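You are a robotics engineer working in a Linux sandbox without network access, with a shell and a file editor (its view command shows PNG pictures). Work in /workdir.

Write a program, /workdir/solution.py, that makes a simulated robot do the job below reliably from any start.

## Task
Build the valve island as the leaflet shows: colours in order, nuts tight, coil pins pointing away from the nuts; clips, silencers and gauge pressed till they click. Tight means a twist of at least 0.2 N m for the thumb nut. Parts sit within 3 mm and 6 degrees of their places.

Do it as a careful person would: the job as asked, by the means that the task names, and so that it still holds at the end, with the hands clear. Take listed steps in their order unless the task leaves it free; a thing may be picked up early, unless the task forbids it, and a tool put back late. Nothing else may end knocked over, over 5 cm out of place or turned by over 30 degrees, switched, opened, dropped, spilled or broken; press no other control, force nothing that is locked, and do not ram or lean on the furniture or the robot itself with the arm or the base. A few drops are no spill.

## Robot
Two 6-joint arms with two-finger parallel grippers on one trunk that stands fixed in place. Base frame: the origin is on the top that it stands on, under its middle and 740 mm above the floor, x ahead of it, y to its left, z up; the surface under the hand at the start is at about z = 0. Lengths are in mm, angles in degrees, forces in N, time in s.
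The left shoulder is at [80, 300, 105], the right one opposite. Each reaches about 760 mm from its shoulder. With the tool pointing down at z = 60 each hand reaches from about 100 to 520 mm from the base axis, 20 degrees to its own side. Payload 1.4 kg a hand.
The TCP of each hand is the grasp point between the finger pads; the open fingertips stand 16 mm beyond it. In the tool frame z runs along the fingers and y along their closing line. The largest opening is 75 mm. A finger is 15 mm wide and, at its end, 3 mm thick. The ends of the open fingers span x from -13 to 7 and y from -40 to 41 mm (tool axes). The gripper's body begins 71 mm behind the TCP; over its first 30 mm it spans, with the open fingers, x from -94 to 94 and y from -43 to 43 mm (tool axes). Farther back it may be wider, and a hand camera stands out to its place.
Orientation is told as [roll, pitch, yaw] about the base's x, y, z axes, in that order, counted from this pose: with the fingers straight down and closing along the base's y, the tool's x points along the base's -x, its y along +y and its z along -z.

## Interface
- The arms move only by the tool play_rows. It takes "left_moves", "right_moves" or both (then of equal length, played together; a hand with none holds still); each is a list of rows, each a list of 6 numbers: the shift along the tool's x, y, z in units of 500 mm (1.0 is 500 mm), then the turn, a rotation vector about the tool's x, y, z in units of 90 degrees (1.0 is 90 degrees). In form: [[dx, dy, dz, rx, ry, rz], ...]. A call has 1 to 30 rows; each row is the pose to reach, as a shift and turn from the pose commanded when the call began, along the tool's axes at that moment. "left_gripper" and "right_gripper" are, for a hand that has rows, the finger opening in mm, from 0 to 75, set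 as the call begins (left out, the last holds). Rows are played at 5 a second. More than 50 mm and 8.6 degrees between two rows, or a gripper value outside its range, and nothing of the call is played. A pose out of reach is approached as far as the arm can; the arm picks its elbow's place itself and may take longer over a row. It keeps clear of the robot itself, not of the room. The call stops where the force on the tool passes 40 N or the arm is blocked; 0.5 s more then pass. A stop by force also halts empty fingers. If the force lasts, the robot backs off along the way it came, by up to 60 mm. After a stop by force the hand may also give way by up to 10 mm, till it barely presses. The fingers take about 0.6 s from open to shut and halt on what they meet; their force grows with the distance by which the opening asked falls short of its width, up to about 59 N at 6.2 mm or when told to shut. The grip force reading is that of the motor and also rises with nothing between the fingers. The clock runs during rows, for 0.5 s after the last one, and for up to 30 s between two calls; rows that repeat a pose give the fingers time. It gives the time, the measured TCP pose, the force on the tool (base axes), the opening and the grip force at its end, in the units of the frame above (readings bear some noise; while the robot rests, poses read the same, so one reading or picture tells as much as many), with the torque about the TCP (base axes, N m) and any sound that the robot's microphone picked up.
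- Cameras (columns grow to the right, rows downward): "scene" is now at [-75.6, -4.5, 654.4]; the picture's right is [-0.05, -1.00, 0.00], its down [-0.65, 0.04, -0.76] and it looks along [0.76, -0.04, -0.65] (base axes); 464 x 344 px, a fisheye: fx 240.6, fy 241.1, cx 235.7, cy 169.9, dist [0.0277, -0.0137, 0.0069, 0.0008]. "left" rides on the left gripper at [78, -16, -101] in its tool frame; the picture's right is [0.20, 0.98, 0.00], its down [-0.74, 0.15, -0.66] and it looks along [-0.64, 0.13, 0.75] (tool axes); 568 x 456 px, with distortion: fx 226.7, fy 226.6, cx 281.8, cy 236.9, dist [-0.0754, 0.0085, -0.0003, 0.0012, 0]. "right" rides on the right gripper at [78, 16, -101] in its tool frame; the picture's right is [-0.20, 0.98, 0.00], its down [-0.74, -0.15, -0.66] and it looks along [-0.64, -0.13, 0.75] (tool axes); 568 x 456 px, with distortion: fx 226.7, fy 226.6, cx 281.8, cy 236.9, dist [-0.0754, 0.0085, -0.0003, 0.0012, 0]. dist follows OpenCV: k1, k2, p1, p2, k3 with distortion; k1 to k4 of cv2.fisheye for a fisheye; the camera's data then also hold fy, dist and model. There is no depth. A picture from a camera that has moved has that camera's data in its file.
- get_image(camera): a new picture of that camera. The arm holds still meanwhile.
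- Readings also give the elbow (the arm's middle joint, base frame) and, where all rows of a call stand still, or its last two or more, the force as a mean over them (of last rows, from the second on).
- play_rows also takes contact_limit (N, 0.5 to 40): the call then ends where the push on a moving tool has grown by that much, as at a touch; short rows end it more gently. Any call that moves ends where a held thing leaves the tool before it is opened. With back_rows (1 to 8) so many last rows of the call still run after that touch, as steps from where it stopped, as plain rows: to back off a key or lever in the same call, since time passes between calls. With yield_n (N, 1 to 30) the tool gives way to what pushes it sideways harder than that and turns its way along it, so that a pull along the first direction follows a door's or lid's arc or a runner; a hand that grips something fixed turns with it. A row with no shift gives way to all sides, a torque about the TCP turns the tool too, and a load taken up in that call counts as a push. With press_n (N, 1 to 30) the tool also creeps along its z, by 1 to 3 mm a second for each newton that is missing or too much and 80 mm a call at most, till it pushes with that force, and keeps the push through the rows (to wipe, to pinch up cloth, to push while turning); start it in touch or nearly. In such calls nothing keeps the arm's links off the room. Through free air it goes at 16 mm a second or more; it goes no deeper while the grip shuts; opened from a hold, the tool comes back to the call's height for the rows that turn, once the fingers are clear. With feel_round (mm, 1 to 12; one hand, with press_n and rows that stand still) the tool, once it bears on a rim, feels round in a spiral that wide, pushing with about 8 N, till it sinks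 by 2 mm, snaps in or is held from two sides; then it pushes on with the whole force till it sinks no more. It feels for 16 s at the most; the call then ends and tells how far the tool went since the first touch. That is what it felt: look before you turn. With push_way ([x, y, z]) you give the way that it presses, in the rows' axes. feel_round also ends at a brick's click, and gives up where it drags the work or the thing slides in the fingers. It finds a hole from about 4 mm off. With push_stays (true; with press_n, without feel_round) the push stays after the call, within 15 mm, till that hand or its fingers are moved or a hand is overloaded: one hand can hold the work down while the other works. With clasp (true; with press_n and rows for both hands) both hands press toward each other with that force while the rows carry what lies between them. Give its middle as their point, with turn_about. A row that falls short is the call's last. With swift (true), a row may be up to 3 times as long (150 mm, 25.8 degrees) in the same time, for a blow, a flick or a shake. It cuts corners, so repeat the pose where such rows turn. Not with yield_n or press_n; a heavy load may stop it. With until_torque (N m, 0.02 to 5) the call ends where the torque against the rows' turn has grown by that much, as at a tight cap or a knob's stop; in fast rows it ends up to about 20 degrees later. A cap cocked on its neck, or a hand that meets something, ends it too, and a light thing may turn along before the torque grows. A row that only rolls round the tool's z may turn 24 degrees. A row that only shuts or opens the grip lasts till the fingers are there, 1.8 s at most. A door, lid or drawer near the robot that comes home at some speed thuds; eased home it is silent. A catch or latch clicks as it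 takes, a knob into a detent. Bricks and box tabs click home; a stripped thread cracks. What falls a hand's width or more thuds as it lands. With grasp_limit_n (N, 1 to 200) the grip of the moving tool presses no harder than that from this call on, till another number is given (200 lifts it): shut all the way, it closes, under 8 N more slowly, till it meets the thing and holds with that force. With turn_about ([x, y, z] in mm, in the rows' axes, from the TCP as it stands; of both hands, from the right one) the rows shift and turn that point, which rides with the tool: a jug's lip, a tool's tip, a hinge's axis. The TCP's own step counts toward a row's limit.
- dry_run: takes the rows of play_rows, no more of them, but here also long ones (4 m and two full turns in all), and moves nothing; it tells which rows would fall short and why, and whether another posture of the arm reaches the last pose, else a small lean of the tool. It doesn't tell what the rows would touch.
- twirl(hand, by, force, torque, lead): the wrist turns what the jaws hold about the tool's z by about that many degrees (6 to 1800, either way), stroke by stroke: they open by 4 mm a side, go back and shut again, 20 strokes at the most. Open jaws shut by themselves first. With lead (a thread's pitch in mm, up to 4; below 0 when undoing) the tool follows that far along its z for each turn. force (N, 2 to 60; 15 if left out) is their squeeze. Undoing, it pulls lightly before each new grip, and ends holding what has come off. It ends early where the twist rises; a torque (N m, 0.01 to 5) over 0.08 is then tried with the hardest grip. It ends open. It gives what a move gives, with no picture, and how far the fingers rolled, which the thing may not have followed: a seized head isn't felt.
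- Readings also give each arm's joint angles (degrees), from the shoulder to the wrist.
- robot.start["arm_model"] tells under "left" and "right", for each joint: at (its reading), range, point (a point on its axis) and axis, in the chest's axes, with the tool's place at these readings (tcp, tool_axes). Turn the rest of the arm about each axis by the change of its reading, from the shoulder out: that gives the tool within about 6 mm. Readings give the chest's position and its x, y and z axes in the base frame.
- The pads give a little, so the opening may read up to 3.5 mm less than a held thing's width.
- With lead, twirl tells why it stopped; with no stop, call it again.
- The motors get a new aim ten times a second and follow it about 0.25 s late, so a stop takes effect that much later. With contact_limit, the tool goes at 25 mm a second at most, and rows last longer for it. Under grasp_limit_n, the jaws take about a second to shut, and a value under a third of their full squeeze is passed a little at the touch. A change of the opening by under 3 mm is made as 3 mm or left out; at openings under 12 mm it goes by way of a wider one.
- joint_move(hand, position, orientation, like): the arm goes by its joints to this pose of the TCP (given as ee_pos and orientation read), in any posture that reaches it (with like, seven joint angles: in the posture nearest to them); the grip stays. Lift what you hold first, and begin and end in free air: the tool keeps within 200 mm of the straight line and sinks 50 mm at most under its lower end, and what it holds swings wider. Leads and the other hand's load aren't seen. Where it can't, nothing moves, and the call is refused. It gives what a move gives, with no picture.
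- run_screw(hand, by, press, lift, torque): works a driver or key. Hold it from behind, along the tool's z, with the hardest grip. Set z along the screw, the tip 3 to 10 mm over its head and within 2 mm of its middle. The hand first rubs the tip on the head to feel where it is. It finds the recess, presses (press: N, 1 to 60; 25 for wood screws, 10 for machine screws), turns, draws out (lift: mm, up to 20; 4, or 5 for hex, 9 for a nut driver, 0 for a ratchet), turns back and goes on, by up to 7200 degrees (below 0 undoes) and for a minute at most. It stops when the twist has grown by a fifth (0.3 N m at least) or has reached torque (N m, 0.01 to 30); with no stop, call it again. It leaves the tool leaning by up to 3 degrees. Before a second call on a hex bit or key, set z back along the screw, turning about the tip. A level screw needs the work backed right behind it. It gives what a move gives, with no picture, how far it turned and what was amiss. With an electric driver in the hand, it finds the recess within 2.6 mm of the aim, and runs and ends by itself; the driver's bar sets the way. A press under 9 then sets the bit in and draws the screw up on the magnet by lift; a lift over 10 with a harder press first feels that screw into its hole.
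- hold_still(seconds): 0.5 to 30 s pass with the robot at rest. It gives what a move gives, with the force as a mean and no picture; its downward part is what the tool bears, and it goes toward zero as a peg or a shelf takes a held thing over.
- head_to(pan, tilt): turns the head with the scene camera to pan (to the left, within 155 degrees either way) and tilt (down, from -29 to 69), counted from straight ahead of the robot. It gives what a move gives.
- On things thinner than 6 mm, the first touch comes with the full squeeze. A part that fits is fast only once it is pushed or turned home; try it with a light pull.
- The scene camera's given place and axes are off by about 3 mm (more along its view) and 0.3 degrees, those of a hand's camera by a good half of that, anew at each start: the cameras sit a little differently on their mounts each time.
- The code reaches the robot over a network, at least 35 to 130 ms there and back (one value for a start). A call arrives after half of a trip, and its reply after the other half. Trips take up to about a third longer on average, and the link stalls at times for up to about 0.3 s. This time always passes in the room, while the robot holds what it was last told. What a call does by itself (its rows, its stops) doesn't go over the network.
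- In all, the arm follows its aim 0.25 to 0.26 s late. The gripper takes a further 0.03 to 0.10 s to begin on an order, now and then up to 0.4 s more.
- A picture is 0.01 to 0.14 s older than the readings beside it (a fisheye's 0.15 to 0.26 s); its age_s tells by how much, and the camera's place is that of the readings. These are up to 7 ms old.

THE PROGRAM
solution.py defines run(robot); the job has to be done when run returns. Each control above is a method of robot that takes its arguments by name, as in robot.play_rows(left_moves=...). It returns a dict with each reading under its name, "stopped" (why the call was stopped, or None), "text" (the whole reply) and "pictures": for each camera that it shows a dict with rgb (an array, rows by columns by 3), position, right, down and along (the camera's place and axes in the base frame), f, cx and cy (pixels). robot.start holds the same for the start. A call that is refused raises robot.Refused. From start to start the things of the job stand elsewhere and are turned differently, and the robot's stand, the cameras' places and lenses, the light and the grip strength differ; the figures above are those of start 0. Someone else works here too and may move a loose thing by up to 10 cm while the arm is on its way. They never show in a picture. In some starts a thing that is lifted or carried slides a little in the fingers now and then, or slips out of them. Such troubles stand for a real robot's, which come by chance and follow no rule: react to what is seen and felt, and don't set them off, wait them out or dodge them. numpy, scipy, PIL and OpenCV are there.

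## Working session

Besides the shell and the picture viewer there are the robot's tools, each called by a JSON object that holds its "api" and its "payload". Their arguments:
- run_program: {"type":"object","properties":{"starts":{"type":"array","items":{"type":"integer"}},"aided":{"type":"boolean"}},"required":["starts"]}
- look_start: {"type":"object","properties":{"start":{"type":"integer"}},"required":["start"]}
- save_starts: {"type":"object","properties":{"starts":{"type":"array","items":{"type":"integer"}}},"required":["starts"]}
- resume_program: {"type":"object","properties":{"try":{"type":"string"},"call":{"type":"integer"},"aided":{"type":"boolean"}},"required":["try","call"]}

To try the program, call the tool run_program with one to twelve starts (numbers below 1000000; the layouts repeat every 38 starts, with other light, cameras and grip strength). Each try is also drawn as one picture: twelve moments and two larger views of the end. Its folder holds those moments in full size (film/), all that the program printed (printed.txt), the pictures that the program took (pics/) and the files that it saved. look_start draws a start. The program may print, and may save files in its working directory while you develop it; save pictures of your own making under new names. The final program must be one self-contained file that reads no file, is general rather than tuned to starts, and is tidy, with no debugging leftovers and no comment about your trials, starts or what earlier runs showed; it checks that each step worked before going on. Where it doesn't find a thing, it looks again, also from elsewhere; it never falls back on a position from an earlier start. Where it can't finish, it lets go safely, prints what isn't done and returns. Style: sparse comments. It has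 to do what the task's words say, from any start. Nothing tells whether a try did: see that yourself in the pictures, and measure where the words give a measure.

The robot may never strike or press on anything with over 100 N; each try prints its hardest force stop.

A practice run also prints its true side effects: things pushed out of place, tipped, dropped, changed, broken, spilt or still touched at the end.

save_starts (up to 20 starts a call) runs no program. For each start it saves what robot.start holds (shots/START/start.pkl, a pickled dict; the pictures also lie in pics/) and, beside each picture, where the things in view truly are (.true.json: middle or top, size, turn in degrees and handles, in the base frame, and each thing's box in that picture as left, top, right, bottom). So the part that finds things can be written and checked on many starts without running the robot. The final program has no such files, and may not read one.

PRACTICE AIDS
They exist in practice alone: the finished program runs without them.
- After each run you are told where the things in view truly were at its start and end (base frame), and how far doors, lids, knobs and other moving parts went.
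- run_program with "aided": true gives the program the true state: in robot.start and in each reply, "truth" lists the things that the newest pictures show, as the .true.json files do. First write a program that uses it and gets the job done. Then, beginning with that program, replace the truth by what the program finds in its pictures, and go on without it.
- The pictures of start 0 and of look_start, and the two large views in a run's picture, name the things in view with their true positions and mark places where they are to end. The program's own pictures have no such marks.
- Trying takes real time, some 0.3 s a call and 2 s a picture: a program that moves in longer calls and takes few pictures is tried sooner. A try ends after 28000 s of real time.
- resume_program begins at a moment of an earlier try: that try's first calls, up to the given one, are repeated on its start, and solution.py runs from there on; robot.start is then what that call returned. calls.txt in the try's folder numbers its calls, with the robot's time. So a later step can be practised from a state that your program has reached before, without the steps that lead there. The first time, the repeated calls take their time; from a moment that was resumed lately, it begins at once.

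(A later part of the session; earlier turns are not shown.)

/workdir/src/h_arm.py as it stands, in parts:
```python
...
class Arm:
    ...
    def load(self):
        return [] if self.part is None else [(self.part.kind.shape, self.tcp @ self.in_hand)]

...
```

{"api": "run_program", "payload": {"starts": [201,87,202,126,204,90,210,96,132,94,114,76], "aided": true}}

```text
start 201: the program ran to its end; ended at 235 s after 84 calls; force stops 0; side effects: none; picture: runs/020_start201/film.png
truly, at the start (base frame, mm): blue pilot valve middle [448.0, -153.0, 35.0], turned -61.0 degrees; black valve coil middle [146.0, -472.0, 15.0], turned -168.0 degrees; silver pilot valve middle [213.0, -146.0, 35.0], turned -31.0 degrees; red pilot valve middle [214.0, 113.0, 35.0], turned 32.0 degrees; green valve coil middle [370.0, -488.0, 15.0], turned -87.0 degrees; silver pilot valve middle [389.0, 33.0, 35.0], turned 74.0 degrees; black valve coil middle [193.0, -279.0, 15.0], turned 28.0 degrees; thumb nut middle [463.0, 132.0, 9.0], turned 110.0 degrees; coil clip middle [241.0, -569.0, 7.0], turned 2.0 degrees; thumb nut middle [486.0, 0.0, 9.0], turned -91.0 degrees; coil clip middle [644.0, -526.0, 7.0], turned 25.0 degrees; thumb nut middle [242.0, 222.0, 9.0], turned -62.0 degrees; coil clip middle [543.0, -508.0, 7.0], turned -108.0 degrees; thumb nut middle [155.0, -75.0, 9.0], turned -68.0 degrees; coil clip middle [303.0, -564.0, 7.0], turned 101.0 degrees; plug-in silencer middle [196.0, -387.0, 9.0], turned 135.0 degrees
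truly, at the end (base frame, mm): blue pilot valve middle [448.0, -153.0, 35.0], turned -61.0 degrees; black valve coil middle [146.0, -472.0, 15.0], turned -168.0 degrees; silver pilot valve middle [213.0, -146.0, 35.0], turned -31.0 degrees; green valve coil middle [457.0, -723.0, 15.0], turned -71.0 degrees; red pilot valve middle [214.0, 113.0, 35.0], turned 32.0 degrees; green valve coil middle [370.0, -488.0, 15.0], turned -87.0 degrees; silver pilot valve middle [389.0, 33.0, 35.0], turned 74.0 degrees; black valve coil middle [193.0, -279.0, 15.0], turned 28.0 degrees; thumb nut middle [463.0, 132.0, 9.0], turned 110.0 degrees; coil clip middle [248.0, -579.0, 7.0], turned 2.0 degrees; thumb nut middle [486.0, 0.0, 9.0], turned -91.0 degrees; coil clip middle [644.0, -526.0, 7.0], turned 25.0 degrees; thumb nut middle [242.0, 222.0, 9.0], turned -62.0 degrees; coil clip middle [543.0, -508.0, 7.0], turned -108.0 degrees; thumb nut middle [155.0, -75.0, 9.0], turned -68.0 degrees; coil clip middle [303.0, -564.0, 7.0], turned 101.0 degrees
layout 11 held True at 214
done 0 troubles 0 calls 85 real 591 cpu 85

start 87: the program ran to its end; ended at 260 s after 93 calls; force stops 0; side effects: none; picture: runs/020_start87/film.png
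truly, at the start (base frame, mm): blue pilot valve middle [448.0, -153.0, 35.0], turned -61.0 degrees; black valve coil middle [146.0, -472.0, 15.0], turned -168.0 degrees; silver pilot valve middle [213.0, -146.0, 35.0], turned -31.0 degrees; red pilot valve middle [214.0, 113.0, 35.0], turned 32.0 degrees; green valve coil middle [370.0, -488.0, 15.0], turned -87.0 degrees; silver pilot valve middle [389.0, 33.0, 35.0], turned 74.0 degrees; black valve coil middle [193.0, -279.0, 15.0], turned 28.0 degrees; thumb nut middle [463.0, 132.0, 9.0], turned 110.0 degrees; coil clip middle [241.0, -569.0, 7.0], turned 2.0 degrees; thumb nut middle [486.0, 0.0, 9.0], turned -91.0 degrees; coil clip middle [644.0, -526.0, 7.0], turned 25.0 degrees; thumb nut middle [242.0, 222.0, 9.0], turned -62.0 degrees; coil clip middle [543.0, -508.0, 7.0], turned -108.0 degrees; thumb nut middle [155.0, -75.0, 9.0], turned -68.0 degrees; coil clip middle [303.0, -564.0, 7.0], turned 101.0 degrees; plug-in silencer middle [196.0, -387.0, 9.0], turned 135.0 degrees
truly, at the end (base frame, mm): blue pilot valve middle [448.0, -153.0, 35.0], turned -61.0 degrees; black valve coil middle [146.0, -472.0, 15.0], turned -168.0 degrees; silver pilot valve middle [213.0, -146.0, 35.0], turned -31.0 degrees; green valve coil middle [457.0, -723.0, 15.0], turned -71.0 degrees; red pilot valve middle [214.0, 113.0, 35.0], turned 32.0 degrees; green valve coil middle [370.0, -488.0, 15.0], turned -87.0 degrees; silver pilot valve middle [389.0, 33.0, 35.0], turned 74.0 degrees; black valve coil middle [193.0, -279.0, 15.0], turned 28.0 degrees; thumb nut middle [463.0, 132.0, 9.0], turned 110.0 degrees; coil clip middle [241.0, -569.0, 7.0], turned 2.0 degrees; thumb nut middle [486.0, 0.0,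 9.0], turned -91.0 degrees; coil clip middle [644.0, -526.0, 7.0], turned 25.0 degrees; thumb nut middle [242.0, 222.0, 9.0], turned -62.0 degrees; coil clip middle [543.0, -508.0, 7.0], turned -108.0 degrees; thumb nut middle [155.0, -75.0, 9.0], turned -68.0 degrees; coil clip middle [303.0, -564.0, 7.0], turned 101.0 degrees
trouble a pose is out of reach
layout 11 held True at 239
done 0 troubles 1 calls 94 real 629 cpu 90

start 202: the program ran to its end; ended at 635 s after 228 calls; force stops 0; side effects: none; picture: runs/020_start202/film.png
truly, at the start (base frame, mm): blue pilot valve middle [171.0, -217.0, 35.0], turned 133.0 degrees; black valve coil middle [191.0, -442.0, 15.0], turned -168.0 degrees; silver pilot valve middle [286.0, 303.0, 35.0], turned -164.0 degrees; green valve coil middle [118.0, -531.0, 15.0], turned 101.0 degrees; red pilot valve middle [48.0, -112.0, 35.0], turned 85.0 degrees; green valve coil middle [428.0, -309.0, 15.0], turned -42.0 degrees; silver pilot valve middle [411.0, 97.0, 35.0], turned 11.0 degrees; black valve coil middle [165.0, -660.0, 15.0], turned 159.0 degrees; thumb nut middle [224.0, 222.0, 9.0], turned 39.0 degrees; coil clip middle [133.0, -387.0, 7.0], turned 152.0 degrees; thumb nut middle [236.0, 54.0, 9.0], turned -19.0 degrees; coil clip middle [467.0, -600.0, 7.0], turned -98.0 degrees; thumb nut middle [336.0, 124.0, 9.0], turned -78.0 degrees; coil clip middle [207.0, -348.0, 7.0], turned -63.0 degrees; thumb nut middle [324.0, 26.0, 9.0], turned -157.0 degrees; coil clip middle [4.0, -355.0, 7.0], turned -169.0 degrees
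truly, at the end (base frame, mm): blue pilot valve middle [171.0, -217.0, 35.0], turned 133.0 degrees; black valve coil middle [191.0, -442.0, 15.0], turned -168.0 degrees; silver pilot valve middle [286.0, 303.0, 35.0], turned -164.0 degrees; red pilot valve middle [48.0, -112.0, 35.0], turned 85.0 degrees; green valve coil middle [428.0, -309.0, 15.0], turned -42.0 degrees; silver pilot valve middle [411.0, 97.0, 35.0], turned 11.0 degrees; black valve coil middle [165.0, -660.0, 15.0], turned 159.0 degrees; thumb nut middle [224.0, 222.0, 9.0], turned 39.0 degrees; thumb nut middle [236.0, 54.0, 9.0], turned -19.0 degrees; coil clip middle [467.0, -600.0, 7.0], turned -98.0 degrees; thumb nut middle [336.0, 124.0, 9.0], turned -78.0 degrees; thumb nut middle [324.0, 26.0, 9.0], turned -157.0 degrees; coil clip middle [14.0, -343.0, 7.0], turned -135.0 degrees; plug-in silencer middle [378.0, -600.0, 9.0], turned 178.0 degrees; plug-in silencer middle [308.0, -460.0, 9.0], turned -156.0 degrees; pressure gauge middle [474.0, -451.0, 22.0], turned 104.0 degrees
trouble no clip could be picked up
layout 12 stopped the job takes too long
done 0 troubles 2 calls 229 real 1263 cpu 298

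start 126: the program ran to its end; ended at 190 s after 71 calls; force stops 0; side effects: none; picture: runs/020_start126/film.png
truly, at the start (base frame, mm): blue pilot valve middle [171.0, -217.0, 35.0], turned 133.0 degrees; black valve coil middle [191.0, -442.0, 15.0], turned -168.0 degrees; silver pilot valve middle [286.0, 303.0, 35.0], turned -164.0 degrees; green valve coil middle [118.0, -531.0, 15.0], turned 101.0 degrees; red pilot valve middle [48.0, -112.0, 35.0], turned 85.0 degrees; green valve coil middle [428.0, -309.0, 15.0], turned -42.0 degrees; silver pilot valve middle [411.0, 97.0, 35.0], turned 11.0 degrees; black valve coil middle [165.0, -660.0, 15.0], turned 159.0 degrees; thumb nut middle [224.0, 222.0, 9.0], turned 39.0 degrees; coil clip middle [133.0, -387.0, 7.0], turned 152.0 degrees; thumb nut middle [236.0, 54.0, 9.0], turned -19.0 degrees; coil clip middle [467.0, -600.0, 7.0], turned -98.0 degrees; thumb nut middle [336.0, 124.0, 9.0], turned -78.0 degrees; coil clip middle [207.0, -348.0, 7.0], turned -63.0 degrees; thumb nut middle [324.0, 26.0, 9.0], turned -157.0 degrees; coil clip middle [4.0, -355.0, 7.0], turned -169.0 degrees
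truly, at the end (base frame, mm): blue pilot valve middle [171.0, -217.0, 35.0], turned 133.0 degrees; black valve coil middle [191.0, -442.0, 15.0], turned -168.0 degrees; silver pilot valve middle [286.0, 303.0, 35.0], turned -164.0 degrees; green valve coil middle [118.0, -531.0, 15.0], turned 101.0 degrees; red pilot valve middle [48.0, -112.0, 35.0], turned 85.0 degrees; green valve coil middle [428.0, -309.0, 15.0], turned -42.0 degrees; silver pilot valve middle [411.0, 97.0, 35.0], turned 11.0 degrees; black valve coil middle [165.0, -660.0, 15.0], turned 159.0 degrees; thumb nut middle [224.0, 222.0, 9.0], turned 39.0 degrees; coil clip middle [151.0, -30.0, 7.0], turned -153.0 degrees; thumb nut middle [236.0, 54.0, 9.0], turned -19.0 degrees; coil clip middle [467.0, -600.0, 7.0], turned -98.0 degrees; thumb nut middle [336.0, 124.0, 9.0], turned -78.0 degrees; coil clip middle [207.0, -348.0, 7.0], turned -63.0 degrees; thumb nut middle [324.0, 26.0, 9.0], turned -157.0 degrees; coil clip middle [4.0, -355.0, 7.0], turned -169.0 degrees
layout 12 held True at 171
done 0 troubles 0 calls 72 real 520 cpu 71

start 204: the program ran to its end; ended at 147 s after 40 calls; force stops 0; side effects: none; picture: runs/020_start204/film.png
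truly, at the start (base frame, mm): blue pilot valve middle [455.0, 63.0, 35.0], turned -41.0 degrees; black valve coil middle [295.0, -349.0, 15.0], turned -83.0 degrees; silver pilot valve middle [338.0, 291.0, 35.0], turned -95.0 degrees; green valve coil middle [192.0, 30.0, 15.0], turned 117.0 degrees; red pilot valve middle [176.0, 207.0, 35.0], turned -154.0 degrees; green valve coil middle [292.0, -158.0, 15.0], turned 173.0 degrees; silver pilot valve middle [445.0, 400.0, 35.0], turned 153.0 degrees; black valve coil middle [125.0, -202.0, 15.0], turned -144.0 degrees; thumb nut middle [309.0, 425.0, 9.0], turned 103.0 degrees; thumb nut middle [470.0, 132.0, 9.0], turned 170.0 degrees; coil clip middle [76.0, 9.0, 7.0], turned -159.0 degrees; coil clip middle [175.0, -313.0, 7.0], turned -170.0 degrees; thumb nut middle [572.0, 307.0, 9.0], turned 32.0 degrees; coil clip middle [379.0, -283.0, 7.0], turned -80.0 degrees; plug-in silencer middle [284.0, -231.0, 9.0], turned -78.0 degrees; plug-in silencer middle [389.0, -159.0, 9.0], turned -126.0 degrees
truly, at the end (base frame, mm): black valve coil middle [295.0, -349.0, 15.0], turned -83.0 degrees; silver pilot valve middle [338.0, 291.0, 35.0], turned -95.0 degrees; green valve coil middle [192.0, 30.0, 15.0], turned 117.0 degrees; red pilot valve middle [176.0, 207.0, 35.0], turned -154.0 degrees; green valve coil middle [292.0, -158.0, 15.0], turned 173.0 degrees; black valve coil middle [125.0, -202.0, 15.0], turned -144.0 degrees; thumb nut middle [309.0, 425.0, 9.0], turned 103.0 degrees; coil clip middle [255.0, -44.0, 7.0], turned 176.0 degrees; coil clip middle [76.0, 9.0, 7.0], turned -159.0 degrees; thumb nut middle [185.0, 354.0, 9.0], turned -148.0 degrees; thumb nut middle [572.0, 307.0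, 9.0], turned 32.0 degrees; plug-in silencer middle [284.0, -231.0, 9.0], turned -78.0 degrees; plug-in silencer middle [389.0, -159.0, 9.0], turned -126.0 degrees; pressure gauge middle [601.0, -290.0, 22.0], turned 145.0 degrees; island manifold middle [342.0, 54.0, 39.0], turned -90.0 degrees
                                                                                                                                  ^^^^^^^^^
AttributeError: 'Builder' object has no attribute 'lastfit'

done 0 troubles 1 calls 41 real 530 cpu 108

start 90: the program ran to its end; ended at 206 s after 67 calls; force stops 0; side effects: none; picture: runs/020_start90/film.png
truly, at the start (base frame, mm): blue pilot valve middle [455.0, 63.0, 35.0], turned -41.0 degrees; black valve coil middle [295.0, -349.0, 15.0], turned -83.0 degrees; silver pilot valve middle [338.0, 291.0, 35.0], turned -95.0 degrees; green valve coil middle [192.0, 30.0, 15.0], turned 117.0 degrees; red pilot valve middle [176.0, 207.0, 35.0], turned -154.0 degrees; green valve coil middle [292.0, -158.0, 15.0], turned 173.0 degrees; silver pilot valve middle [445.0, 400.0, 35.0], turned 153.0 degrees; black valve coil middle [125.0, -202.0, 15.0], turned -144.0 degrees; thumb nut middle [309.0, 425.0, 9.0], turned 103.0 degrees; coil clip middle [255.0, -44.0, 7.0], turned 176.0 degrees; thumb nut middle [470.0, 132.0, 9.0], turned 170.0 degrees; coil clip middle [76.0, 9.0, 7.0], turned -159.0 degrees; coil clip middle [175.0, -313.0, 7.0], turned -170.0 degrees; thumb nut middle [572.0, 307.0, 9.0], turned 32.0 degrees; coil clip middle [379.0, -283.0, 7.0], turned -80.0 degrees; plug-in silencer middle [284.0, -231.0, 9.0], turned -78.0 degrees
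truly, at the end (base frame, mm): blue pilot valve middle [455.0, 63.0, 35.0], turned -41.0 degrees; black valve coil middle [295.0, -349.0, 15.0], turned -83.0 degrees; silver pilot valve middle [338.0, 291.0, 35.0], turned -95.0 degrees; green valve coil middle [192.0, 30.0, 15.0], turned 117.0 degrees; red pilot valve middle [176.0, 207.0, 35.0], turned -154.0 degrees; green valve coil middle [292.0, -158.0, 15.0], turned 173.0 degrees; silver pilot valve middle [445.0, 400.0, 35.0], turned 153.0 degrees; black valve coil middle [125.0, -202.0, 15.0], turned -144.0 degrees; thumb nut middle [309.0, 425.0, 9.0], turned 103.0 degrees; coil clip middle [255.0, -44.0, 7.0], turned 176.0 degrees; thumb nut middle [470.0, 132.0, 9.0], turned 170.0 degrees; coil clip middle [227.0, 101.0, 7.0], turned -20.0 degrees; thumb nut middle [185.0, 354.0, 9.0], turned -148.0 degrees; coil clip middle [175.0, -313.0, 7.0], turned -170.0 degrees; thumb nut middle [572.0, 307.0, 9.0], turned 32.0 degrees; coil clip middle [379.0, -283.0, 7.0], turned -80.0 degrees
layout 14 held True at 189
done 0 troubles 0 calls 68 real 576 cpu 96

start 210: the program ran to its end; ended at 355 s after 111 calls; force stops 0; side effects: none; picture: runs/020_start210/film.png
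truly, at the start (base frame, mm): blue pilot valve middle [467.0, 337.0, 35.0], turned 134.0 degrees; black valve coil middle [443.0, 184.0, 15.0], turned 42.0 degrees; silver pilot valve middle [128.0, 78.0, 35.0], turned -122.0 degrees; green valve coil middle [247.0, 214.0, 15.0], turned -156.0 degrees; red pilot valve middle [394.0, 389.0, 35.0], turned 87.0 degrees; green valve coil middle [610.0, -122.0, 15.0], turned -42.0 degrees; silver pilot valve middle [485.0, 435.0, 35.0], turned 14.0 degrees; black valve coil middle [102.0, -159.0, 15.0], turned -143.0 degrees; thumb nut middle [131.0, 159.0, 9.0], turned 28.0 degrees; coil clip middle [272.0, -158.0, 7.0], turned -18.0 degrees; thumb nut middle [295.0, 515.0, 9.0], turned 87.0 degrees; coil clip middle [256.0, 28.0, 7.0], turned -159.0 degrees; thumb nut middle [303.0, 355.0, 9.0], turned -42.0 degrees; coil clip middle [302.0, -68.0, 7.0], turned 171.0 degrees; thumb nut middle [289.0, 414.0, 9.0], turned -3.0 degrees; coil clip middle [175.0, -23.0, 7.0], turned 101.0 degrees
truly, at the end (base frame, mm): blue pilot valve middle [467.0, 337.0, 35.0], turned 134.0 degrees; black valve coil middle [443.0, 184.0, 15.0], turned 42.0 degrees; silver pilot valve middle [128.0, 78.0, 35.0], turned -122.0 degrees; green valve coil middle [247.0, 214.0, 15.0], turned -156.0 degrees; red pilot valve middle [394.0, 389.0, 35.0], turned 87.0 degrees; green valve coil middle [610.0, -122.0, 15.0], turned -42.0 degrees; silver pilot valve middle [485.0, 435.0, 35.0], turned 14.0 degrees; black valve coil middle [102.0, -159.0, 15.0], turned -143.0 degrees; thumb nut middle [131.0, 159.0, 9.0], turned 28.0 degrees; thumb nut middle [295.0, 515.0, 9.0], turned 87.0 degrees; coil clip middle [256.0, 28.0, 7.0],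 turned -159.0 degrees; thumb nut middle [303.0, 355.0, 9.0], turned -42.0 degrees; coil clip middle [302.0, -68.0, 7.0], turned 171.0 degrees; thumb nut middle [289.0, 414.0, 9.0], turned -3.0 degrees; coil clip middle [175.0, -23.0, 7.0], turned 101.0 degrees; plug-in silencer middle [210.0, 161.0, 9.0], turned 161.0 degrees
trouble the silencer slipped out
layout 20 held True at 335
done 0 troubles 1 calls 112 real 790 cpu 158

start 96: the program ran to its end; ended at 266 s after 96 calls; force stops 0; side effects: none; picture: runs/020_start96/film.png
truly, at the start (base frame, mm): blue pilot valve middle [467.0, 337.0, 35.0], turned 134.0 degrees; black valve coil middle [443.0, 184.0, 15.0], turned 42.0 degrees; silver pilot valve middle [128.0, 78.0, 35.0], turned -122.0 degrees; green valve coil middle [247.0, 214.0, 15.0], turned -156.0 degrees; red pilot valve middle [394.0, 389.0, 35.0], turned 87.0 degrees; green valve coil middle [610.0, -122.0, 15.0], turned -42.0 degrees; silver pilot valve middle [485.0, 435.0, 35.0], turned 14.0 degrees; black valve coil middle [102.0, -159.0, 15.0], turned -143.0 degrees; thumb nut middle [131.0, 159.0, 9.0], turned 28.0 degrees; coil clip middle [272.0, -158.0, 7.0], turned -18.0 degrees; thumb nut middle [295.0, 515.0, 9.0], turned 87.0 degrees; coil clip middle [256.0, 28.0, 7.0], turned -159.0 degrees; thumb nut middle [303.0, 355.0, 9.0], turned -42.0 degrees; coil clip middle [302.0, -68.0, 7.0], turned 171.0 degrees; thumb nut middle [289.0, 414.0, 9.0], turned -3.0 degrees; coil clip middle [175.0, -23.0, 7.0], turned 101.0 degrees
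truly, at the end (base frame, mm): blue pilot valve middle [467.0, 337.0, 35.0], turned 134.0 degrees; black valve coil middle [443.0, 184.0, 15.0], turned 42.0 degrees; silver pilot valve middle [128.0, 78.0, 35.0], turned -122.0 degrees; green valve coil middle [247.0, 214.0, 15.0], turned -156.0 degrees; red pilot valve middle [394.0, 389.0, 35.0], turned 87.0 degrees; green valve coil middle [610.0, -122.0, 15.0], turned -42.0 degrees; silver pilot valve middle [485.0, 435.0, 35.0], turned 14.0 degrees; black valve coil middle [102.0, -159.0, 15.0], turned -143.0 degrees; thumb nut middle [131.0, 159.0, 9.0], turned 28.0 degrees; thumb nut middle [295.0, 515.0, 9.0], turned 87.0 degrees; coil clip middle [256.0, 28.0, 7.0], turned -159.0 degrees; thumb nut middle [303.0, 355.0, 9.0], turned -42.0 degrees; thumb nut middle [289.0, 414.0, 9.0], turned -3.0 degrees; coil clip middle [175.0, -23.0, 7.0], turned 101.0 degrees; plug-in silencer middle [210.0, 161.0, 9.0], turned 161.0 degrees; plug-in silencer middle [116.0, -80.0, 9.0], turned 122.0 degrees
layout 20 held True at 247
done 0 troubles 0 calls 97 real 679 cpu 117

start 132: the program ran to its end; ended at 191 s after 72 calls; force stops 0; side effects: none; picture: runs/020_start132/film.png
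truly, at the start (base frame, mm): blue pilot valve middle [226.0, -82.0, 35.0], turned 143.0 degrees; black valve coil middle [115.0, -492.0, 15.0], turned -67.0 degrees; silver pilot valve middle [347.0, -4.0, 35.0], turned -77.0 degrees; green valve coil middle [284.0, -680.0, 15.0], turned -76.0 degrees; red pilot valve middle [466.0, -220.0, 35.0], turned -151.0 degrees; green valve coil middle [193.0, -183.0, 15.0], turned 174.0 degrees; silver pilot valve middle [151.0, 138.0, 35.0], turned 126.0 degrees; black valve coil middle [209.0, -276.0, 15.0], turned 31.0 degrees; thumb nut middle [357.0, 100.0, 9.0], turned -34.0 degrees; coil clip middle [328.0, -468.0, 7.0], turned 18.0 degrees; thumb nut middle [469.0, -142.0, 9.0], turned 46.0 degrees; coil clip middle [133.0, -316.0, 7.0], turned -54.0 degrees; thumb nut middle [293.0, 55.0, 9.0], turned -85.0 degrees; coil clip middle [214.0, -466.0, 7.0], turned 140.0 degrees; thumb nut middle [249.0, 101.0, 9.0], turned 104.0 degrees; coil clip middle [240.0, -398.0, 7.0], turned -7.0 degrees
truly, at the end (base frame, mm): blue pilot valve middle [226.0, -82.0, 35.0], turned 143.0 degrees; black valve coil middle [115.0, -492.0, 15.0], turned -67.0 degrees; silver pilot valve middle [347.0, -4.0, 35.0], turned -77.0 degrees; green valve coil middle [284.0, -680.0, 15.0], turned -76.0 degrees; red pilot valve middle [466.0, -220.0, 35.0], turned -151.0 degrees; green valve coil middle [193.0, -183.0, 15.0], turned 174.0 degrees; silver pilot valve middle [151.0, 138.0, 35.0], turned 126.0 degrees; black valve coil middle [209.0, -276.0, 15.0], turned 31.0 degrees; thumb nut middle [357.0, 100.0, 9.0], turned -34.0 degrees; coil clip middle [328.0, -468.0, 7.0], turned 18.0 degrees; thumb nut middle [469.0,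 -142.0, 9.0], turned 46.0 degrees; coil clip middle [147.0, -26.0, 7.0], turned 155.0 degrees; thumb nut middle [293.0, 55.0, 9.0], turned -85.0 degrees; coil clip middle [214.0, -466.0, 7.0], turned 140.0 degrees; thumb nut middle [249.0, 101.0, 9.0], turned 104.0 degrees; coil clip middle [240.0, -398.0, 7.0], turned -7.0 degrees
layout 18 held True at 173
done 0 troubles 0 calls 73 real 519 cpu 74

start 94: the program ran to its end; ended at 183 s after 69 calls; force stops 0; side effects: none; picture: runs/020_start94/film.png
truly, at the start (base frame, mm): blue pilot valve middle [226.0, -82.0, 35.0], turned 143.0 degrees; black valve coil middle [115.0, -492.0, 15.0], turned -67.0 degrees; silver pilot valve middle [347.0, -4.0, 35.0], turned -77.0 degrees; green valve coil middle [284.0, -680.0, 15.0], turned -76.0 degrees; red pilot valve middle [466.0, -220.0, 35.0], turned -151.0 degrees; green valve coil middle [193.0, -183.0, 15.0], turned 174.0 degrees; silver pilot valve middle [151.0, 138.0, 35.0], turned 126.0 degrees; black valve coil middle [209.0, -276.0, 15.0], turned 31.0 degrees; thumb nut middle [357.0, 100.0, 9.0], turned -34.0 degrees; coil clip middle [328.0, -468.0, 7.0], turned 18.0 degrees; thumb nut middle [469.0, -142.0, 9.0], turned 46.0 degrees; coil clip middle [133.0, -316.0, 7.0], turned -54.0 degrees; thumb nut middle [293.0, 55.0, 9.0], turned -85.0 degrees; coil clip middle [214.0, -466.0, 7.0], turned 140.0 degrees; thumb nut middle [249.0, 101.0, 9.0], turned 104.0 degrees; coil clip middle [240.0, -398.0, 7.0], turned -7.0 degrees
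truly, at the end (base frame, mm): blue pilot valve middle [226.0, -82.0, 35.0], turned 143.0 degrees; black valve coil middle [115.0, -492.0, 15.0], turned -67.0 degrees; silver pilot valve middle [347.0, -4.0, 35.0], turned -77.0 degrees; green valve coil middle [284.0, -680.0, 15.0], turned -76.0 degrees; red pilot valve middle [466.0, -220.0, 35.0], turned -151.0 degrees; green valve coil middle [193.0, -183.0, 15.0], turned 174.0 degrees; silver pilot valve middle [151.0, 138.0, 35.0], turned 126.0 degrees; black valve coil middle [209.0, -276.0, 15.0], turned 31.0 degrees; thumb nut middle [357.0, 100.0, 9.0], turned -34.0 degrees; coil clip middle [328.0, -468.0, 7.0], turned 18.0 degrees; thumb nut middle [469.0, -142.0, 9.0], turned 46.0 degrees; coil clip middle [150.0, -24.0, 7.0], turned 151.0 degrees; thumb nut middle [293.0, 55.0, 9.0], turned -85.0 degrees; coil clip middle [214.0, -466.0, 7.0], turned 140.0 degrees; thumb nut middle [249.0, 101.0, 9.0], turned 104.0 degrees; coil clip middle [240.0, -398.0, 7.0], turned -7.0 degrees
layout 18 held True at 165
done 0 troubles 0 calls 70 real 506 cpu 70

start 114: the program ran to its end; ended at 299 s after 114 calls; force stops 0; side effects: none; picture: runs/020_start114/film.png
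truly, at the start (base frame, mm): blue pilot valve middle [151.0, -126.0, 35.0], turned -3.0 degrees; black valve coil middle [258.0, -623.0, 15.0], turned 164.0 degrees; silver pilot valve middle [447.0, -39.0, 35.0], turned -11.0 degrees; green valve coil middle [253.0, -469.0, 15.0], turned 168.0 degrees; red pilot valve middle [140.0, 8.0, 35.0], turned 110.0 degrees; green valve coil middle [176.0, -328.0, 15.0], turned -175.0 degrees; silver pilot valve middle [248.0, 130.0, 35.0], turned 33.0 degrees; black valve coil middle [215.0, -204.0, 15.0], turned -37.0 degrees; thumb nut middle [460.0, -173.0, 9.0], turned -77.0 degrees; thumb nut middle [371.0, 95.0, 9.0], turned 24.0 degrees; coil clip middle [91.0, -478.0, 7.0], turned -97.0 degrees; thumb nut middle [343.0, 157.0, 9.0], turned -2.0 degrees; coil clip middle [336.0, -479.0, 7.0], turned -22.0 degrees; thumb nut middle [458.0, 142.0, 9.0], turned 28.0 degrees; coil clip middle [259.0, -403.0, 7.0], turned 46.0 degrees; plug-in silencer middle [226.0, -266.0, 9.0], turned 170.0 degrees
truly, at the end (base frame, mm): blue pilot valve middle [151.0, -126.0, 35.0], turned -3.0 degrees; black valve coil middle [258.0, -623.0, 15.0], turned 164.0 degrees; silver pilot valve middle [447.0, -39.0, 35.0], turned -11.0 degrees; green valve coil middle [253.0, -469.0, 15.0], turned 168.0 degrees; red pilot valve middle [140.0, 8.0, 35.0], turned 110.0 degrees; green valve coil middle [176.0, -328.0, 15.0], turned -175.0 degrees; silver pilot valve middle [248.0, 130.0, 35.0], turned 33.0 degrees; black valve coil middle [215.0, -204.0, 15.0], turned -37.0 degrees; thumb nut middle [460.0, -173.0, 9.0], turned -77.0 degrees; coil clip middle [524.0, -598.0, 7.0], turned 18.0 degrees; thumb nut middle [371.0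, 95.0, 9.0], turned 24.0 degrees; coil clip middle [91.0, -478.0, 7.0], turned -97.0 degrees; thumb nut middle [343.0, 157.0, 9.0], turned -2.0 degrees; thumb nut middle [458.0, 142.0, 9.0], turned 28.0 degrees; coil clip middle [259.0, -403.0, 7.0], turned 46.0 degrees; plug-in silencer middle [226.0, -266.0, 9.0], turned 170.0 degrees
trouble the silencer slipped out
layout 0 held True at 278
done 0 troubles 1 calls 115 real 661 cpu 94

start 76: the program ran to its end; ended at 223 s after 79 calls; force stops 0; side effects: none; picture: runs/020_start76/film.png
truly, at the start (base frame, mm): blue pilot valve middle [151.0, -126.0, 35.0], turned -3.0 degrees; black valve coil middle [258.0, -623.0, 15.0], turned 164.0 degrees; silver pilot valve middle [447.0, -39.0, 35.0], turned -11.0 degrees; green valve coil middle [253.0, -469.0, 15.0], turned 168.0 degrees; red pilot valve middle [140.0, 8.0, 35.0], turned 110.0 degrees; green valve coil middle [176.0, -328.0, 15.0], turned -175.0 degrees; silver pilot valve middle [248.0, 130.0, 35.0], turned 33.0 degrees; black valve coil middle [215.0, -204.0, 15.0], turned -37.0 degrees; thumb nut middle [460.0, -173.0, 9.0], turned -77.0 degrees; thumb nut middle [371.0, 95.0, 9.0], turned 24.0 degrees; coil clip middle [91.0, -478.0, 7.0], turned -97.0 degrees; thumb nut middle [343.0, 157.0, 9.0], turned -2.0 degrees; coil clip middle [336.0, -479.0, 7.0], turned -22.0 degrees; thumb nut middle [458.0, 142.0, 9.0], turned 28.0 degrees; coil clip middle [259.0, -403.0, 7.0], turned 46.0 degrees; plug-in silencer middle [226.0, -266.0, 9.0], turned 170.0 degrees
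truly, at the end (base frame, mm): blue pilot valve middle [151.0, -126.0, 35.0], turned -3.0 degrees; black valve coil middle [258.0, -623.0, 15.0], turned 164.0 degrees; silver pilot valve middle [447.0, -39.0, 35.0], turned -11.0 degrees; green valve coil middle [253.0, -469.0, 15.0], turned 168.0 degrees; red pilot valve middle [140.0, 8.0, 35.0], turned 110.0 degrees; green valve coil middle [176.0, -328.0, 15.0], turned -175.0 degrees; silver pilot valve middle [248.0, 130.0, 35.0], turned 33.0 degrees; black valve coil middle [215.0, -204.0, 15.0], turned -37.0 degrees; thumb nut middle [460.0, -173.0, 9.0], turned -77.0 degrees; coil clip middle [524.0, -598.0, 7.0], turned 18.0 degrees; thumb nut middle [371.0, 95.0, 9.0], turned 24.0 degrees; coil clip middle [91.0, -478.0, 7.0], turned -97.0 degrees; thumb nut middle [343.0, 157.0, 9.0], turned -2.0 degrees; coil clip middle [336.0, -479.0, 7.0], turned -22.0 degrees; thumb nut middle [458.0, 142.0, 9.0], turned 28.0 degrees; coil clip middle [259.0, -403.0, 7.0], turned 46.0 degrees
layout 0 held True at 201
done 0 troubles 0 calls 80 real 576 cpu 78
```

```bash
cd /workdir; for s in 202 204 126 87; do echo "== $s"; cut -c1-170 runs/020_start$s/trace.txt | head -90; done
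```

```text
== 202
16 #7  jump left
20 #9  jump right
91 #34 prepared [299.2 -192.4] 19 weak []
91 #34 layout 12
99 #36  inspect right clip [2.5 -355.5] ['black coil r4 0.20', 'clip r0 0.78']
104 #38  inspect right clip [8.5 -355.6] ['clip r0 0.61']
110 #40  inspect right clip [8.5 -355.5] ['clip r0 0.85']
114 #42  inspect right clip [6.9 -355.2] ['clip r0 0.80']
114 #42  +shove right
122 #44  inspect right clip [8.0 -355.0] ['clip r0 0.81']
122 #44  +shove right
135 #48   > right hand : row 5 (row 5: the arm would meet the robot's body; short by 3.0 mm 
138 #50  grasp FAIL right lean 24 w 54.0 20 54 ROUGH fit 0.92 [-0.7 1.6 0.8] off 
142 #52  jump right
146 #55  inspect right clip [7.0 -356.5] ['clip r0 0.80']
146 #55  +shove right
161 #59   > right hand : row 5 (row 5: the arm would meet the robot's body; short by 4.0 mm 
163 #61  grasp FAIL right lean 24 w 54.0 20 54 ROUGH fit 0.83 [0.7 2.1 0.2] off 
167 #62   > right hand : row 11 (row 11: joint 1 at its end (1 is at the shoulder); short by
168 #63  jump right
171 #66  inspect right clip [7.2 -356.0] ['clip r0 0.78']
171 #66  +shove right
171 #66  grasp FAIL right lean 19 w 75.1 20 40 ROUGH fit 0.83 [0.7 2.1 0.2] off 
171 #66  +shove right
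193 #75  grasp FAIL right lean 34 w 40.0 20 40 ROUGH fit 0.93 [1.5 1.2 1.0] off 
202 #79  inspect right clip [7.0 -356.6] ['clip r0 0.71']
202 #79  +shove right
214 #81  inspect right clip [17.6 -342.9] ['clip r0 0.65']
214 #81 TROUBLE no clip could be picked up fetch
214 #81  +recover 
220 #82  +relocate 
222 #85  +search clip
239 #95  inspect right clip [12.3 -342.6] ['clip r0 0.56']
239 #95  +search clip
259 #105  inspect right clip [12.0 -342.6] []
259 #105  +search clip
287 #115  inspect right clip [11.9 -343.1] []
287 #115  +search clip
309 #125  inspect right clip [12.0 -342.9] ['clip r0 0.58']
309 #125  +search clip
328 #135  inspect right clip [12.1 -342.9] ['clip r0 0.64']
328 #135  +search clip
361 #154   fallen clip None
372 #156   fallen clip None
389 #158   fallen clip None
440 #174   fallen clip None
557 #200   fallen clip None
597 #210  inspect right clip [17.2 -346.1] ['clip r0 0.80']
597 #210  +search clip
628 #226 TROUBLE the job takes too long look_at<search
== 204
18 #7  jump left
21 #9  jump right
99 #34 prepared [349.0 59.9] 20 weak ['silver valve']
99 #34 layout 14
121 #36  inspect right clip [76.6 8.3] ['clip r0 0.85']
147 #40  inspect left clip [76.7 9.5] ['clip r0 0.75']
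147 #40 ODD Traceback (most recent call last):
  File "solution.py", line 2531, in g
    try: r = f(s, *a, **k)
             ~^^^^^^^^^^^^
  File "solution.py", line 1950, in fetch
    if self.take(part, plan):
       ~~~~~~~~~^^^^^^^^^^^^
  File "solution.py", line 1964, in take
    return self.pick(part, plan.pick, plan.way == ROUGH)
           ~~~~~~~~~^^^^^^^^^^^^^^^^^^^^^^^^^^^^^^^^^^^^
  File "solution.py", line 2073, in pick
    if not self.grasp(part, stance, rough):
           ~~~~~~~~~~^^^^^^^^^^^^^^^^^^^^^
  File "solution.py", line 2537, in g
    if after: after(s, r, *a, **k)
              ~~~~~^^^^^^^^^^^^^^^
  File "solution.py", line 2563, in <lambda>
    _wrap(Builder, 'grasp', lambda s, r, part, st, rough=False: T(' grasp', 'ok' if r else 'FAIL', st.arm.name, 'lean', _lean(st.tool), 'w', st.arm.width, st.width, st.op
                                                                                                                                                                          
AttributeError: 'Builder' object has no attribute 'lastfit'

147 #40 TROUBLE 'Builder' object has no attribute 'lastfit' <lambda><pick<take<fetch
147 #40 CRASH Traceback (most recent call last):
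  File "solution.py", line 2593, in run
    try: _run(_REC)
         ~~~~^^^^^^
  File "solution.py", line 2495, in run
    st = W.fetch(seat); W.travel(st.arm, st.arm.solve(shift(0, 0, seat.travel + 30) @ st.tool)); W.sight_held(st.arm.picture())
  File "solution.py", line 2531, in g
    try: r = f(s, *a, **k)
             ~^^^^^^^^^^^^
  File "solution.py", line 1950, in fetch
    if self.take(part, plan):
       ~~~~~~~~~^^^^^^^^^^^^
  File "solution.py", line 1964, in take
    return self.pick(part, plan.pick, plan.way == ROUGH)
           ~~~~~~~~~^^^^^^^^^^^^^^^^^^^^^^^^^^^^^^^^^^^^
  File "solution.py", line 2073, in pick
    if not self.grasp(part, stance, rough):
           ~~~~~~~~~~^^^^^^^^^^^^^^^^^^^^^
  File "solution.py", line 2537, in g
    if after: after(s, r, *a, **k)
              ~~~~~^^^^^^^^^^^^^^^
  File "solution.py", line 2563, in <lambda>
    _wrap(Builder, 'grasp', lambda s, r, part, st, rough=False: T(' grasp', 'ok' if r else 'FAIL', st.arm.name, 'lean', _lean(st.tool), 'w', st.arm.width, st.width, st.op
                                                                                                                                                                          
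AttributeError: 'Builder' object has no attribute 'lastfit'

== 126
18 #7  jump left
22 #9  jump right
96 #33 prepared [297.1 -184.0] 21 weak ['silver valve', 'silver valve', 'silver valve', 'silver valve', 'silencer']
96 #33 layout 12
103 #35  inspect right clip [6.4 -347.0] ['clip r0 0.84']
107 #37  inspect right clip [6.7 -352.8] ['clip r0 0.79']
113 #39  inspect right clip [6.6 -352.6] ['clip r0 0.87']
113 #39  +set_aside clip
122 #41  inspect right clip [135.9 -384.2] ['clip r0 0.91']
137 #46  grasp ok right lean 10 w 18.6 20 42  fit 0.87 [-1.2 1.6 -0.7] off [0.7 0.0 -0.8]
152 #53  laid [125.0 -25.0] 0
155 #56  inspect right clip [125.0 -25.0] ['clip r0 0.80']
166 #61  grasp ok right lean -10 w 18.6 20 42  fit 0.95 [-0.8 -0.5 -0.4] off [1.0 -0.0 0.7]
171 #64  +put_away right
185 #70  laid [151.1 -21.8] 0
== 87
19 #7  jump left
22 #9  jump right
105 #34 prepared [350.7 -239.0] 18 weak ['silencer', 'silver valve', 'silencer']
105 #34 layout 11
117 #36  inspect right silencer [428.7 42.1] ['silver valve r0 0.91']
125 #38  inspect right silencer [619.8 -630.5] ['silencer r0 0.68']
129 #40  inspect right silencer [620.7 -630.4] ['silencer r0 0.70']
136 #42 TROUBLE a pose is out of reach paced<follow<grasp
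136 #42  +recover 
140 #43  +relocate 
146 #48  inspect right silencer [621.9 -629.7] ['silencer r0 0.68']
150 #50  inspect right silencer [631.2 -629.2] ['silencer r0 0.68']
150 #50  +shove right
161 #53  jump right
179 #61  inspect right silencer [570.1 -629.3] ['silencer r0 0.65']
195 #67  grasp ok right lean -40 w 15.5 17.6 51.6 ROUGH fit 0.78 [2.1 1.0 2.1] off [0.5 -0.0 1.2]
216 #75  laid [179.6 11.8] 0
221 #78  inspect right silencer [200.0 0.0] ['silencer r0 0.73']
231 #82  grasp ok right lean 25 w 15.5 17.6 39.6  fit 0.84 [0.3 2.0 0.2] off [2.2 -0.0 -0.2]
239 #85  +put_away right
256 #92  laid [268.0 -437.5] 0
```

```bash
cd /workdir; for s in 210 114 90 96; do echo "== $s"; cut -c1-150 runs/020_start$s/trace.txt | head -40; done; cat logs/a20a.txt | tail -6
```

```text
== 210
25 #7  jump left
29 #9  jump right
122 #34 prepared [345.1 147.8] 25 weak ['silver valve', 'silver valve', 'silencer']
122 #34 layout 20
130 #36  inspect right silencer [466.9 -216.2] []
138 #38  inspect right silencer [483.4 -142.9] ['silencer r0 0.58']
147 #40  grasp FAIL right lean -10 w 74.9 47.0 75 ROUGH fit 0.46 [0.1 0.9 -1.3] off 
153 #42  inspect right silencer [486.0 -140.4] ['silencer r0 0.54']
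163 #44  grasp FAIL right lean -25 w 74.9 47.0 75 ROUGH fit 0.43 [0.3 -0.6 0.2] off 
169 #46  inspect right silencer [484.3 -140.8] ['silencer r0 0.59']
182 #50  grasp ok right lean -10 w 39.4 47.0 75 ROUGH fit 0.74 [1.1 -0.5 -4.7] off [2.8 0.0 -0.0]
190 #53 TROUBLE the silencer slipped out lay_down
190 #53  +recover 
195 #57   fallen silencer None
210 #58  +relocate 
224 #64  inspect left silencer [4.9 93.7] []
224 #64  +search silencer
258 #75  inspect right silencer [511.3 -134.9] ['silencer r0 0.67']
266 #77  grasp FAIL right lean -15 w 40.1 17.6 39.6  fit 0.56 [2.0 0.7 -1.2] off 
271 #80  inspect right silencer [508.2 -131.5] ['silencer r0 0.60']
283 #84  grasp ok right lean -35 w 15.4 17.6 39.6  fit 0.72 [2.9 0.2 -0.7] off [-2.5 0.0 -0.5]
301 #92  laid [213.2 -79.6] 0
309 #95   fallen silencer None
309 #95   fallen silencer None
309 #95  inspect right silencer [225.0 -100.0] ['silencer r0 0.79']
327 #100  grasp ok right lean 25 w 15.6 17.6 39.6  fit 0.78 [1.5 -1.1 -1.5] off [1.6 -0.0 -0.6]
335 #103  +put_away right
350 #110  laid [187.4 -107.2] 0
== 114
18 #7  jump left
21 #9  jump right
103 #34 prepared [348.0 -239.2] 19 weak ['silencer', 'blue valve']
103 #34 layout 0
114 #36  inspect right silencer [598.9 -497.6] ['silencer r0 0.78']
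135 #42  grasp ok right lean -35 w 49.0 47.0 67.0 ROUGH fit 0.82 [4.7 -3.4 -0.5] off [1.8 -0.9 0.0]
144 #46 TROUBLE the silencer slipped out lay_down
144 #46  +recover 
154 #51  +relocate 
156 #54  +search silencer
173 #64  inspect right silencer [604.7 -516.0] ['silencer r0 0.76']
192 #70  grasp ok right lean -35 w 45.5 47.0 67.0 ROUGH fit 0.76 [3.6 -5.2 -2.9] off [0.3 0.4 -0.0]
210 #78  laid [345.4 -11.7] 0
215 #81   fallen silencer None
215 #81   fallen silencer None
215 #81  inspect right silencer [325.0 0.0] ['silencer r0 0.80']
230 #85  grasp ok right lean -10 w 15.7 17.6 39.6  fit 0.90 [1.8 -1.6 4.1] off [1.8 -0.0 -0.1]
251 #93  laid [195.4 -563.2] 0
254 #96  inspect right silencer [175.0 -575.0] ['silencer r0 0.83']
269 #102  grasp ok right lean 25 w 15.7 17.6 39.6  fit 0.90 [0.7 0.5 -0.9] off [2.2 0.0 -1.8]
278 #106  +put_away right
294 #113  laid [210.6 -518.5] 0
== 90
18 #7  jump left
22 #9  jump right
100 #33 prepared [344.3 59.1] 21 weak ['silver valve']
100 #33 layout 14
131 #36  inspect left clip [71.8 8.4] ['clip r0 0.78']
149 #39   > left hand : row 7 (row 7: the arm would meet the robot's body; short by 5.0 mm a
150 #40  grasp ok left lean -35 w 18.8 20 54 ROUGH fit 0.90 [-0.0 -0.4 1.0] off [2.0 0.0 -1.4]
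154 #43  jump left
168 #49  laid [125.0 -25.0] 0
172 #52  inspect left clip [125.0 -25.0] ['clip r0 0.90']
183 #57  grasp ok left lean -10 w 18.8 20 42  fit 0.94 [-0.8 -1.5 0.0] off [0.4 0.0 -0.5]
189 #60  +put_away left
201 #66  laid [226.7 98.1] 0
== 96
21 #7  jump left
25 #9  jump right
108 #33 prepared [346.6 157.8] 18 weak []
108 #33 layout 20
108 #33  +search silencer
173 #60  inspect right silencer [483.8 -127.6] ['silencer r0 0.47']
183 #62  grasp FAIL right lean -15 w 75.0 47.0 75 ROUGH fit 0.39 [-0.1 -3.4 1.9] off 
187 #64  inspect right silencer [483.8 -132.8] ['silencer r0 0.52']
205 #70  grasp ok right lean -30 w 46.7 47.0 75 ROUGH fit 0.82 [1.3 2.4 -0.4] off [1.5 3.0 -0.0]
221 #77  laid [361.8 -245.4] 0
227 #81  inspect right silencer [350.0 -225.0] ['silencer r0 0.78']
240 #86  grasp ok right lean 30 w 15.6 17.6 39.6  fit 0.84 [1.4 -3.8 1.8] off [2.4 -0.0 0.0]
247 #89  +put_away right
261 #95  laid [93.5 -96.3] 0
17 30s 
18 60s 11:r-10W44+r-10 15:r24ROUGH[133.-316.]+r-10
19 53s 14:r-39ROUGH[608.-585.]+r-10
20 24s 10:r-45W44+l-40
26 24s 16:r-10W47+r25 17:r-40ROUGH[481.-677.]+r35
28 29s 10:r-25W44+r-10 16:r-45ROUGH[645.-497.]+r25
```

```bash
cd /workdir; cat sh.py; cat an46.py; cat an32.py | head -20; python - <<'E'
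import pickle,numpy as np
log,notes=pickle.load(open('runs/020_start202/log.pkl','rb'))
for i in list(range(46,52))+list(range(57,62))+list(range(70,77)):
    n,k,o=log[i]
    if n=='play_rows':
        t=[l for l in o['text'].splitlines() if 'out of reach' in l]
        print(i,len(k['right_moves']),k.get('right_gripper'),np.round(o['right_ee_pos'],1),np.round(o['right_orientation']),np.round(o['right_joint angles']),np.round(o['right_force']),[x[-200:] for x in t])
    else: print(i,n)
E
```

```text
from an25 import *
def show(run,idx):
    log,notes=getlog(run)
    C={i:(h,c,q) for i,h,c,q,o,a in commands(log)}
    for i in idx:
        n,k,o=log[i]
        if n in('play_rows','joint_move') and 'refused' not in o:
            h='left' if 'left_moves' in k or k.get('hand')=='left' else 'right'
            print(i,n[:4],h[0],len(k.get(h+'_moves',[])),' '.join(f'{a[-7:]}={b:.0f}' for a,b in k.items() if 'moves' not in a and a not in('position','orientation','like','hand')),o['time'],np.array(o[h+'_ee_pos']),np.array(o[h+'_orientation']).round(0),'w',o[h+'_width'],'gf',o[h+'_gripper_force'],'F',np.array(o[h+'_force']).round(0),'tq',o[h+'_wrist_torque'][2],(C[i][2]-C[i][1][-1]).round(1) if i in C else '',o['stopped'] or '')
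        else: print(i,n,[(t['centre'],t['tilt']) for t in o.get('truth',[]) if WANT and WANT in t['name']])
WANT=None
if __name__=='__main__':
    WANT=sys.argv[4] if len(sys.argv)>4 else None
    show(sys.argv[1],range(int(sys.argv[2]),int(sys.argv[3])+1))
from an31 import *
ims=[]
want=set(map(int,sys.argv[2:]))
for i,v,o,screens,snap,n,k in views('runs/'+sys.argv[1]):
    if i in want:
        im=draw(v,screens[2:-1],1,crop=False); cv2.putText(im,str(i),(5,20),0,.7,(255,0,0),2); ims.append(im)
save('a',grid(ims,3))
"""plans for parts in odd rests"""
from dev import *
import pickle,sys,time
exec(open('rec.py').read().split('def _snap')[1].join(['def _snap','']).split('_FITS = ')[0])
class R:
    def dry_run(s,**k): return dict(text="ok")
    Refused=KeyError
def world(run,k):
    log,notes=pickle.load(open(run+'/log.pkl','rb')); r=R(); r.start=unpack(log[0][2]); W=Builder(r)
    n=next(n for n in notes if n[1]=='seat' and n[2]==k); _restore(W,n[3],k)
    for a in W.arms: a.reading=a.park-a.fault(a.park)
    return W
lean=lambda T: int(round(np.degrees(np.arcsin(T[2,0]))))
if __name__=='__main__':
  W=world('runs/011_start0',12); W.loose=[]
  for si in map(int,sys.argv[1:]):
    seat=SEATS[si]; kind=seat.kind
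    for rest in range(len(kind.rests)):
        out=[]
        for yaw in list(kind.yaws(rest,90)):
46 30 None [  -8.2 -374.7   67.8] [-15.  27. 179.] [-147.    2.    0.  129.   80.   88.   29.] [-0. -0.  1.] []
47 get_image
48 16 None [   8.8 -369.6   45.5] [-16.  28. 177.] [-147.    2.    0.  136.   74.   87.   31.] [-0. -1.  3.] ["right hand out of reach, approached as far as the arm can: row 5 (row 5: the arm would meet the robot's body; short by 3.0 mm and 0.0 degrees)"]
49 3 54.0 [   7.5 -370.7   44.3] [-15.  28. 177.] [-148.    2.    0.  136.   74.   87.   31.] [-1. -2.  3.] []
50 4 None [ -14.9 -382.    77.7] [-14.  28. 178.] [-148.    3.    0.  126.   82.   87.   30.] [ 6.  3. -2.] []
51 11 None [-173.4 -483.4  264.6] [ 21. -28. 178.] [-148.  -11.    0.   87.   70.   87.   30.] [-1.  0. -3.] []
57 25 None [  -5.6 -375.6   67.5] [-15.  27. 179.] [-147.    1.    0.  130.   80.   88.   30.] [-2. -1.  0.] []
58 get_image
59 16 None [   8.8 -368.7   45. ] [-16.  28. 177.] [-147.    2.    0.  136.   74.   87.   31.] [ 0. -1.  4.] ["right hand out of reach, approached as far as the arm can: row 5 (row 5: the arm would meet the robot's body; short by 4.0 mm and 0.0 degrees)"]
60 3 54.0 [   7.8 -369.4   43.8] [-15.  28. 177.] [-147.    2.    0.  136.   74.   87.   31.] [-1. -1.  3.] []
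61 4 None [ -13.6 -380.3   78.2] [-14.  27. 179.] [-148.    2.    0.  126.   82.   88.   30.] [ 6.  4. -1.] []
70 15 None [   8.6 -371.3   30.4] [ -16.   36. -178.] [-146.   12.    0.  134.   72.   86.   26.] [-2.  0.  1.] []
71 9 None [   8.4 -371.5   30.3] [ -16.   36. -178.] [-146.   13.    0.  134.   72.   86.   26.] [-1. -0.  2.] []
72 9 None [   8.6 -371.6   30.2] [ -16.   36. -178.] [-146.   13.    0.  134.   72.   86.   26.] [-1. -1.  4.] []
73 3 0.0 [  10.1 -370.9   31.3] [ -16.   36. -179.] [-146.   13.    0.  134.   73.   86.   26.] [-3. -1.  2.] []
74 3 40.0 [  10.2 -371.    31.4] [ -16.   36. -179.] [-146.   13.    0.  134.   73.   86.   26.] [-1. -1.  0.] []
75 4 None [ -15.9 -380.6   69.7] [ -16.   36. -178.] [-147.   12.    0.  124.   83.   87.   24.] [ 2. -2. -4.] []
76 11 None [-170.1 -482.1  269.8] [  18.  -29. -175.] [-147.  -10.    0.   84.   72.   87.   24.] [-1. -1. -3.] []
```

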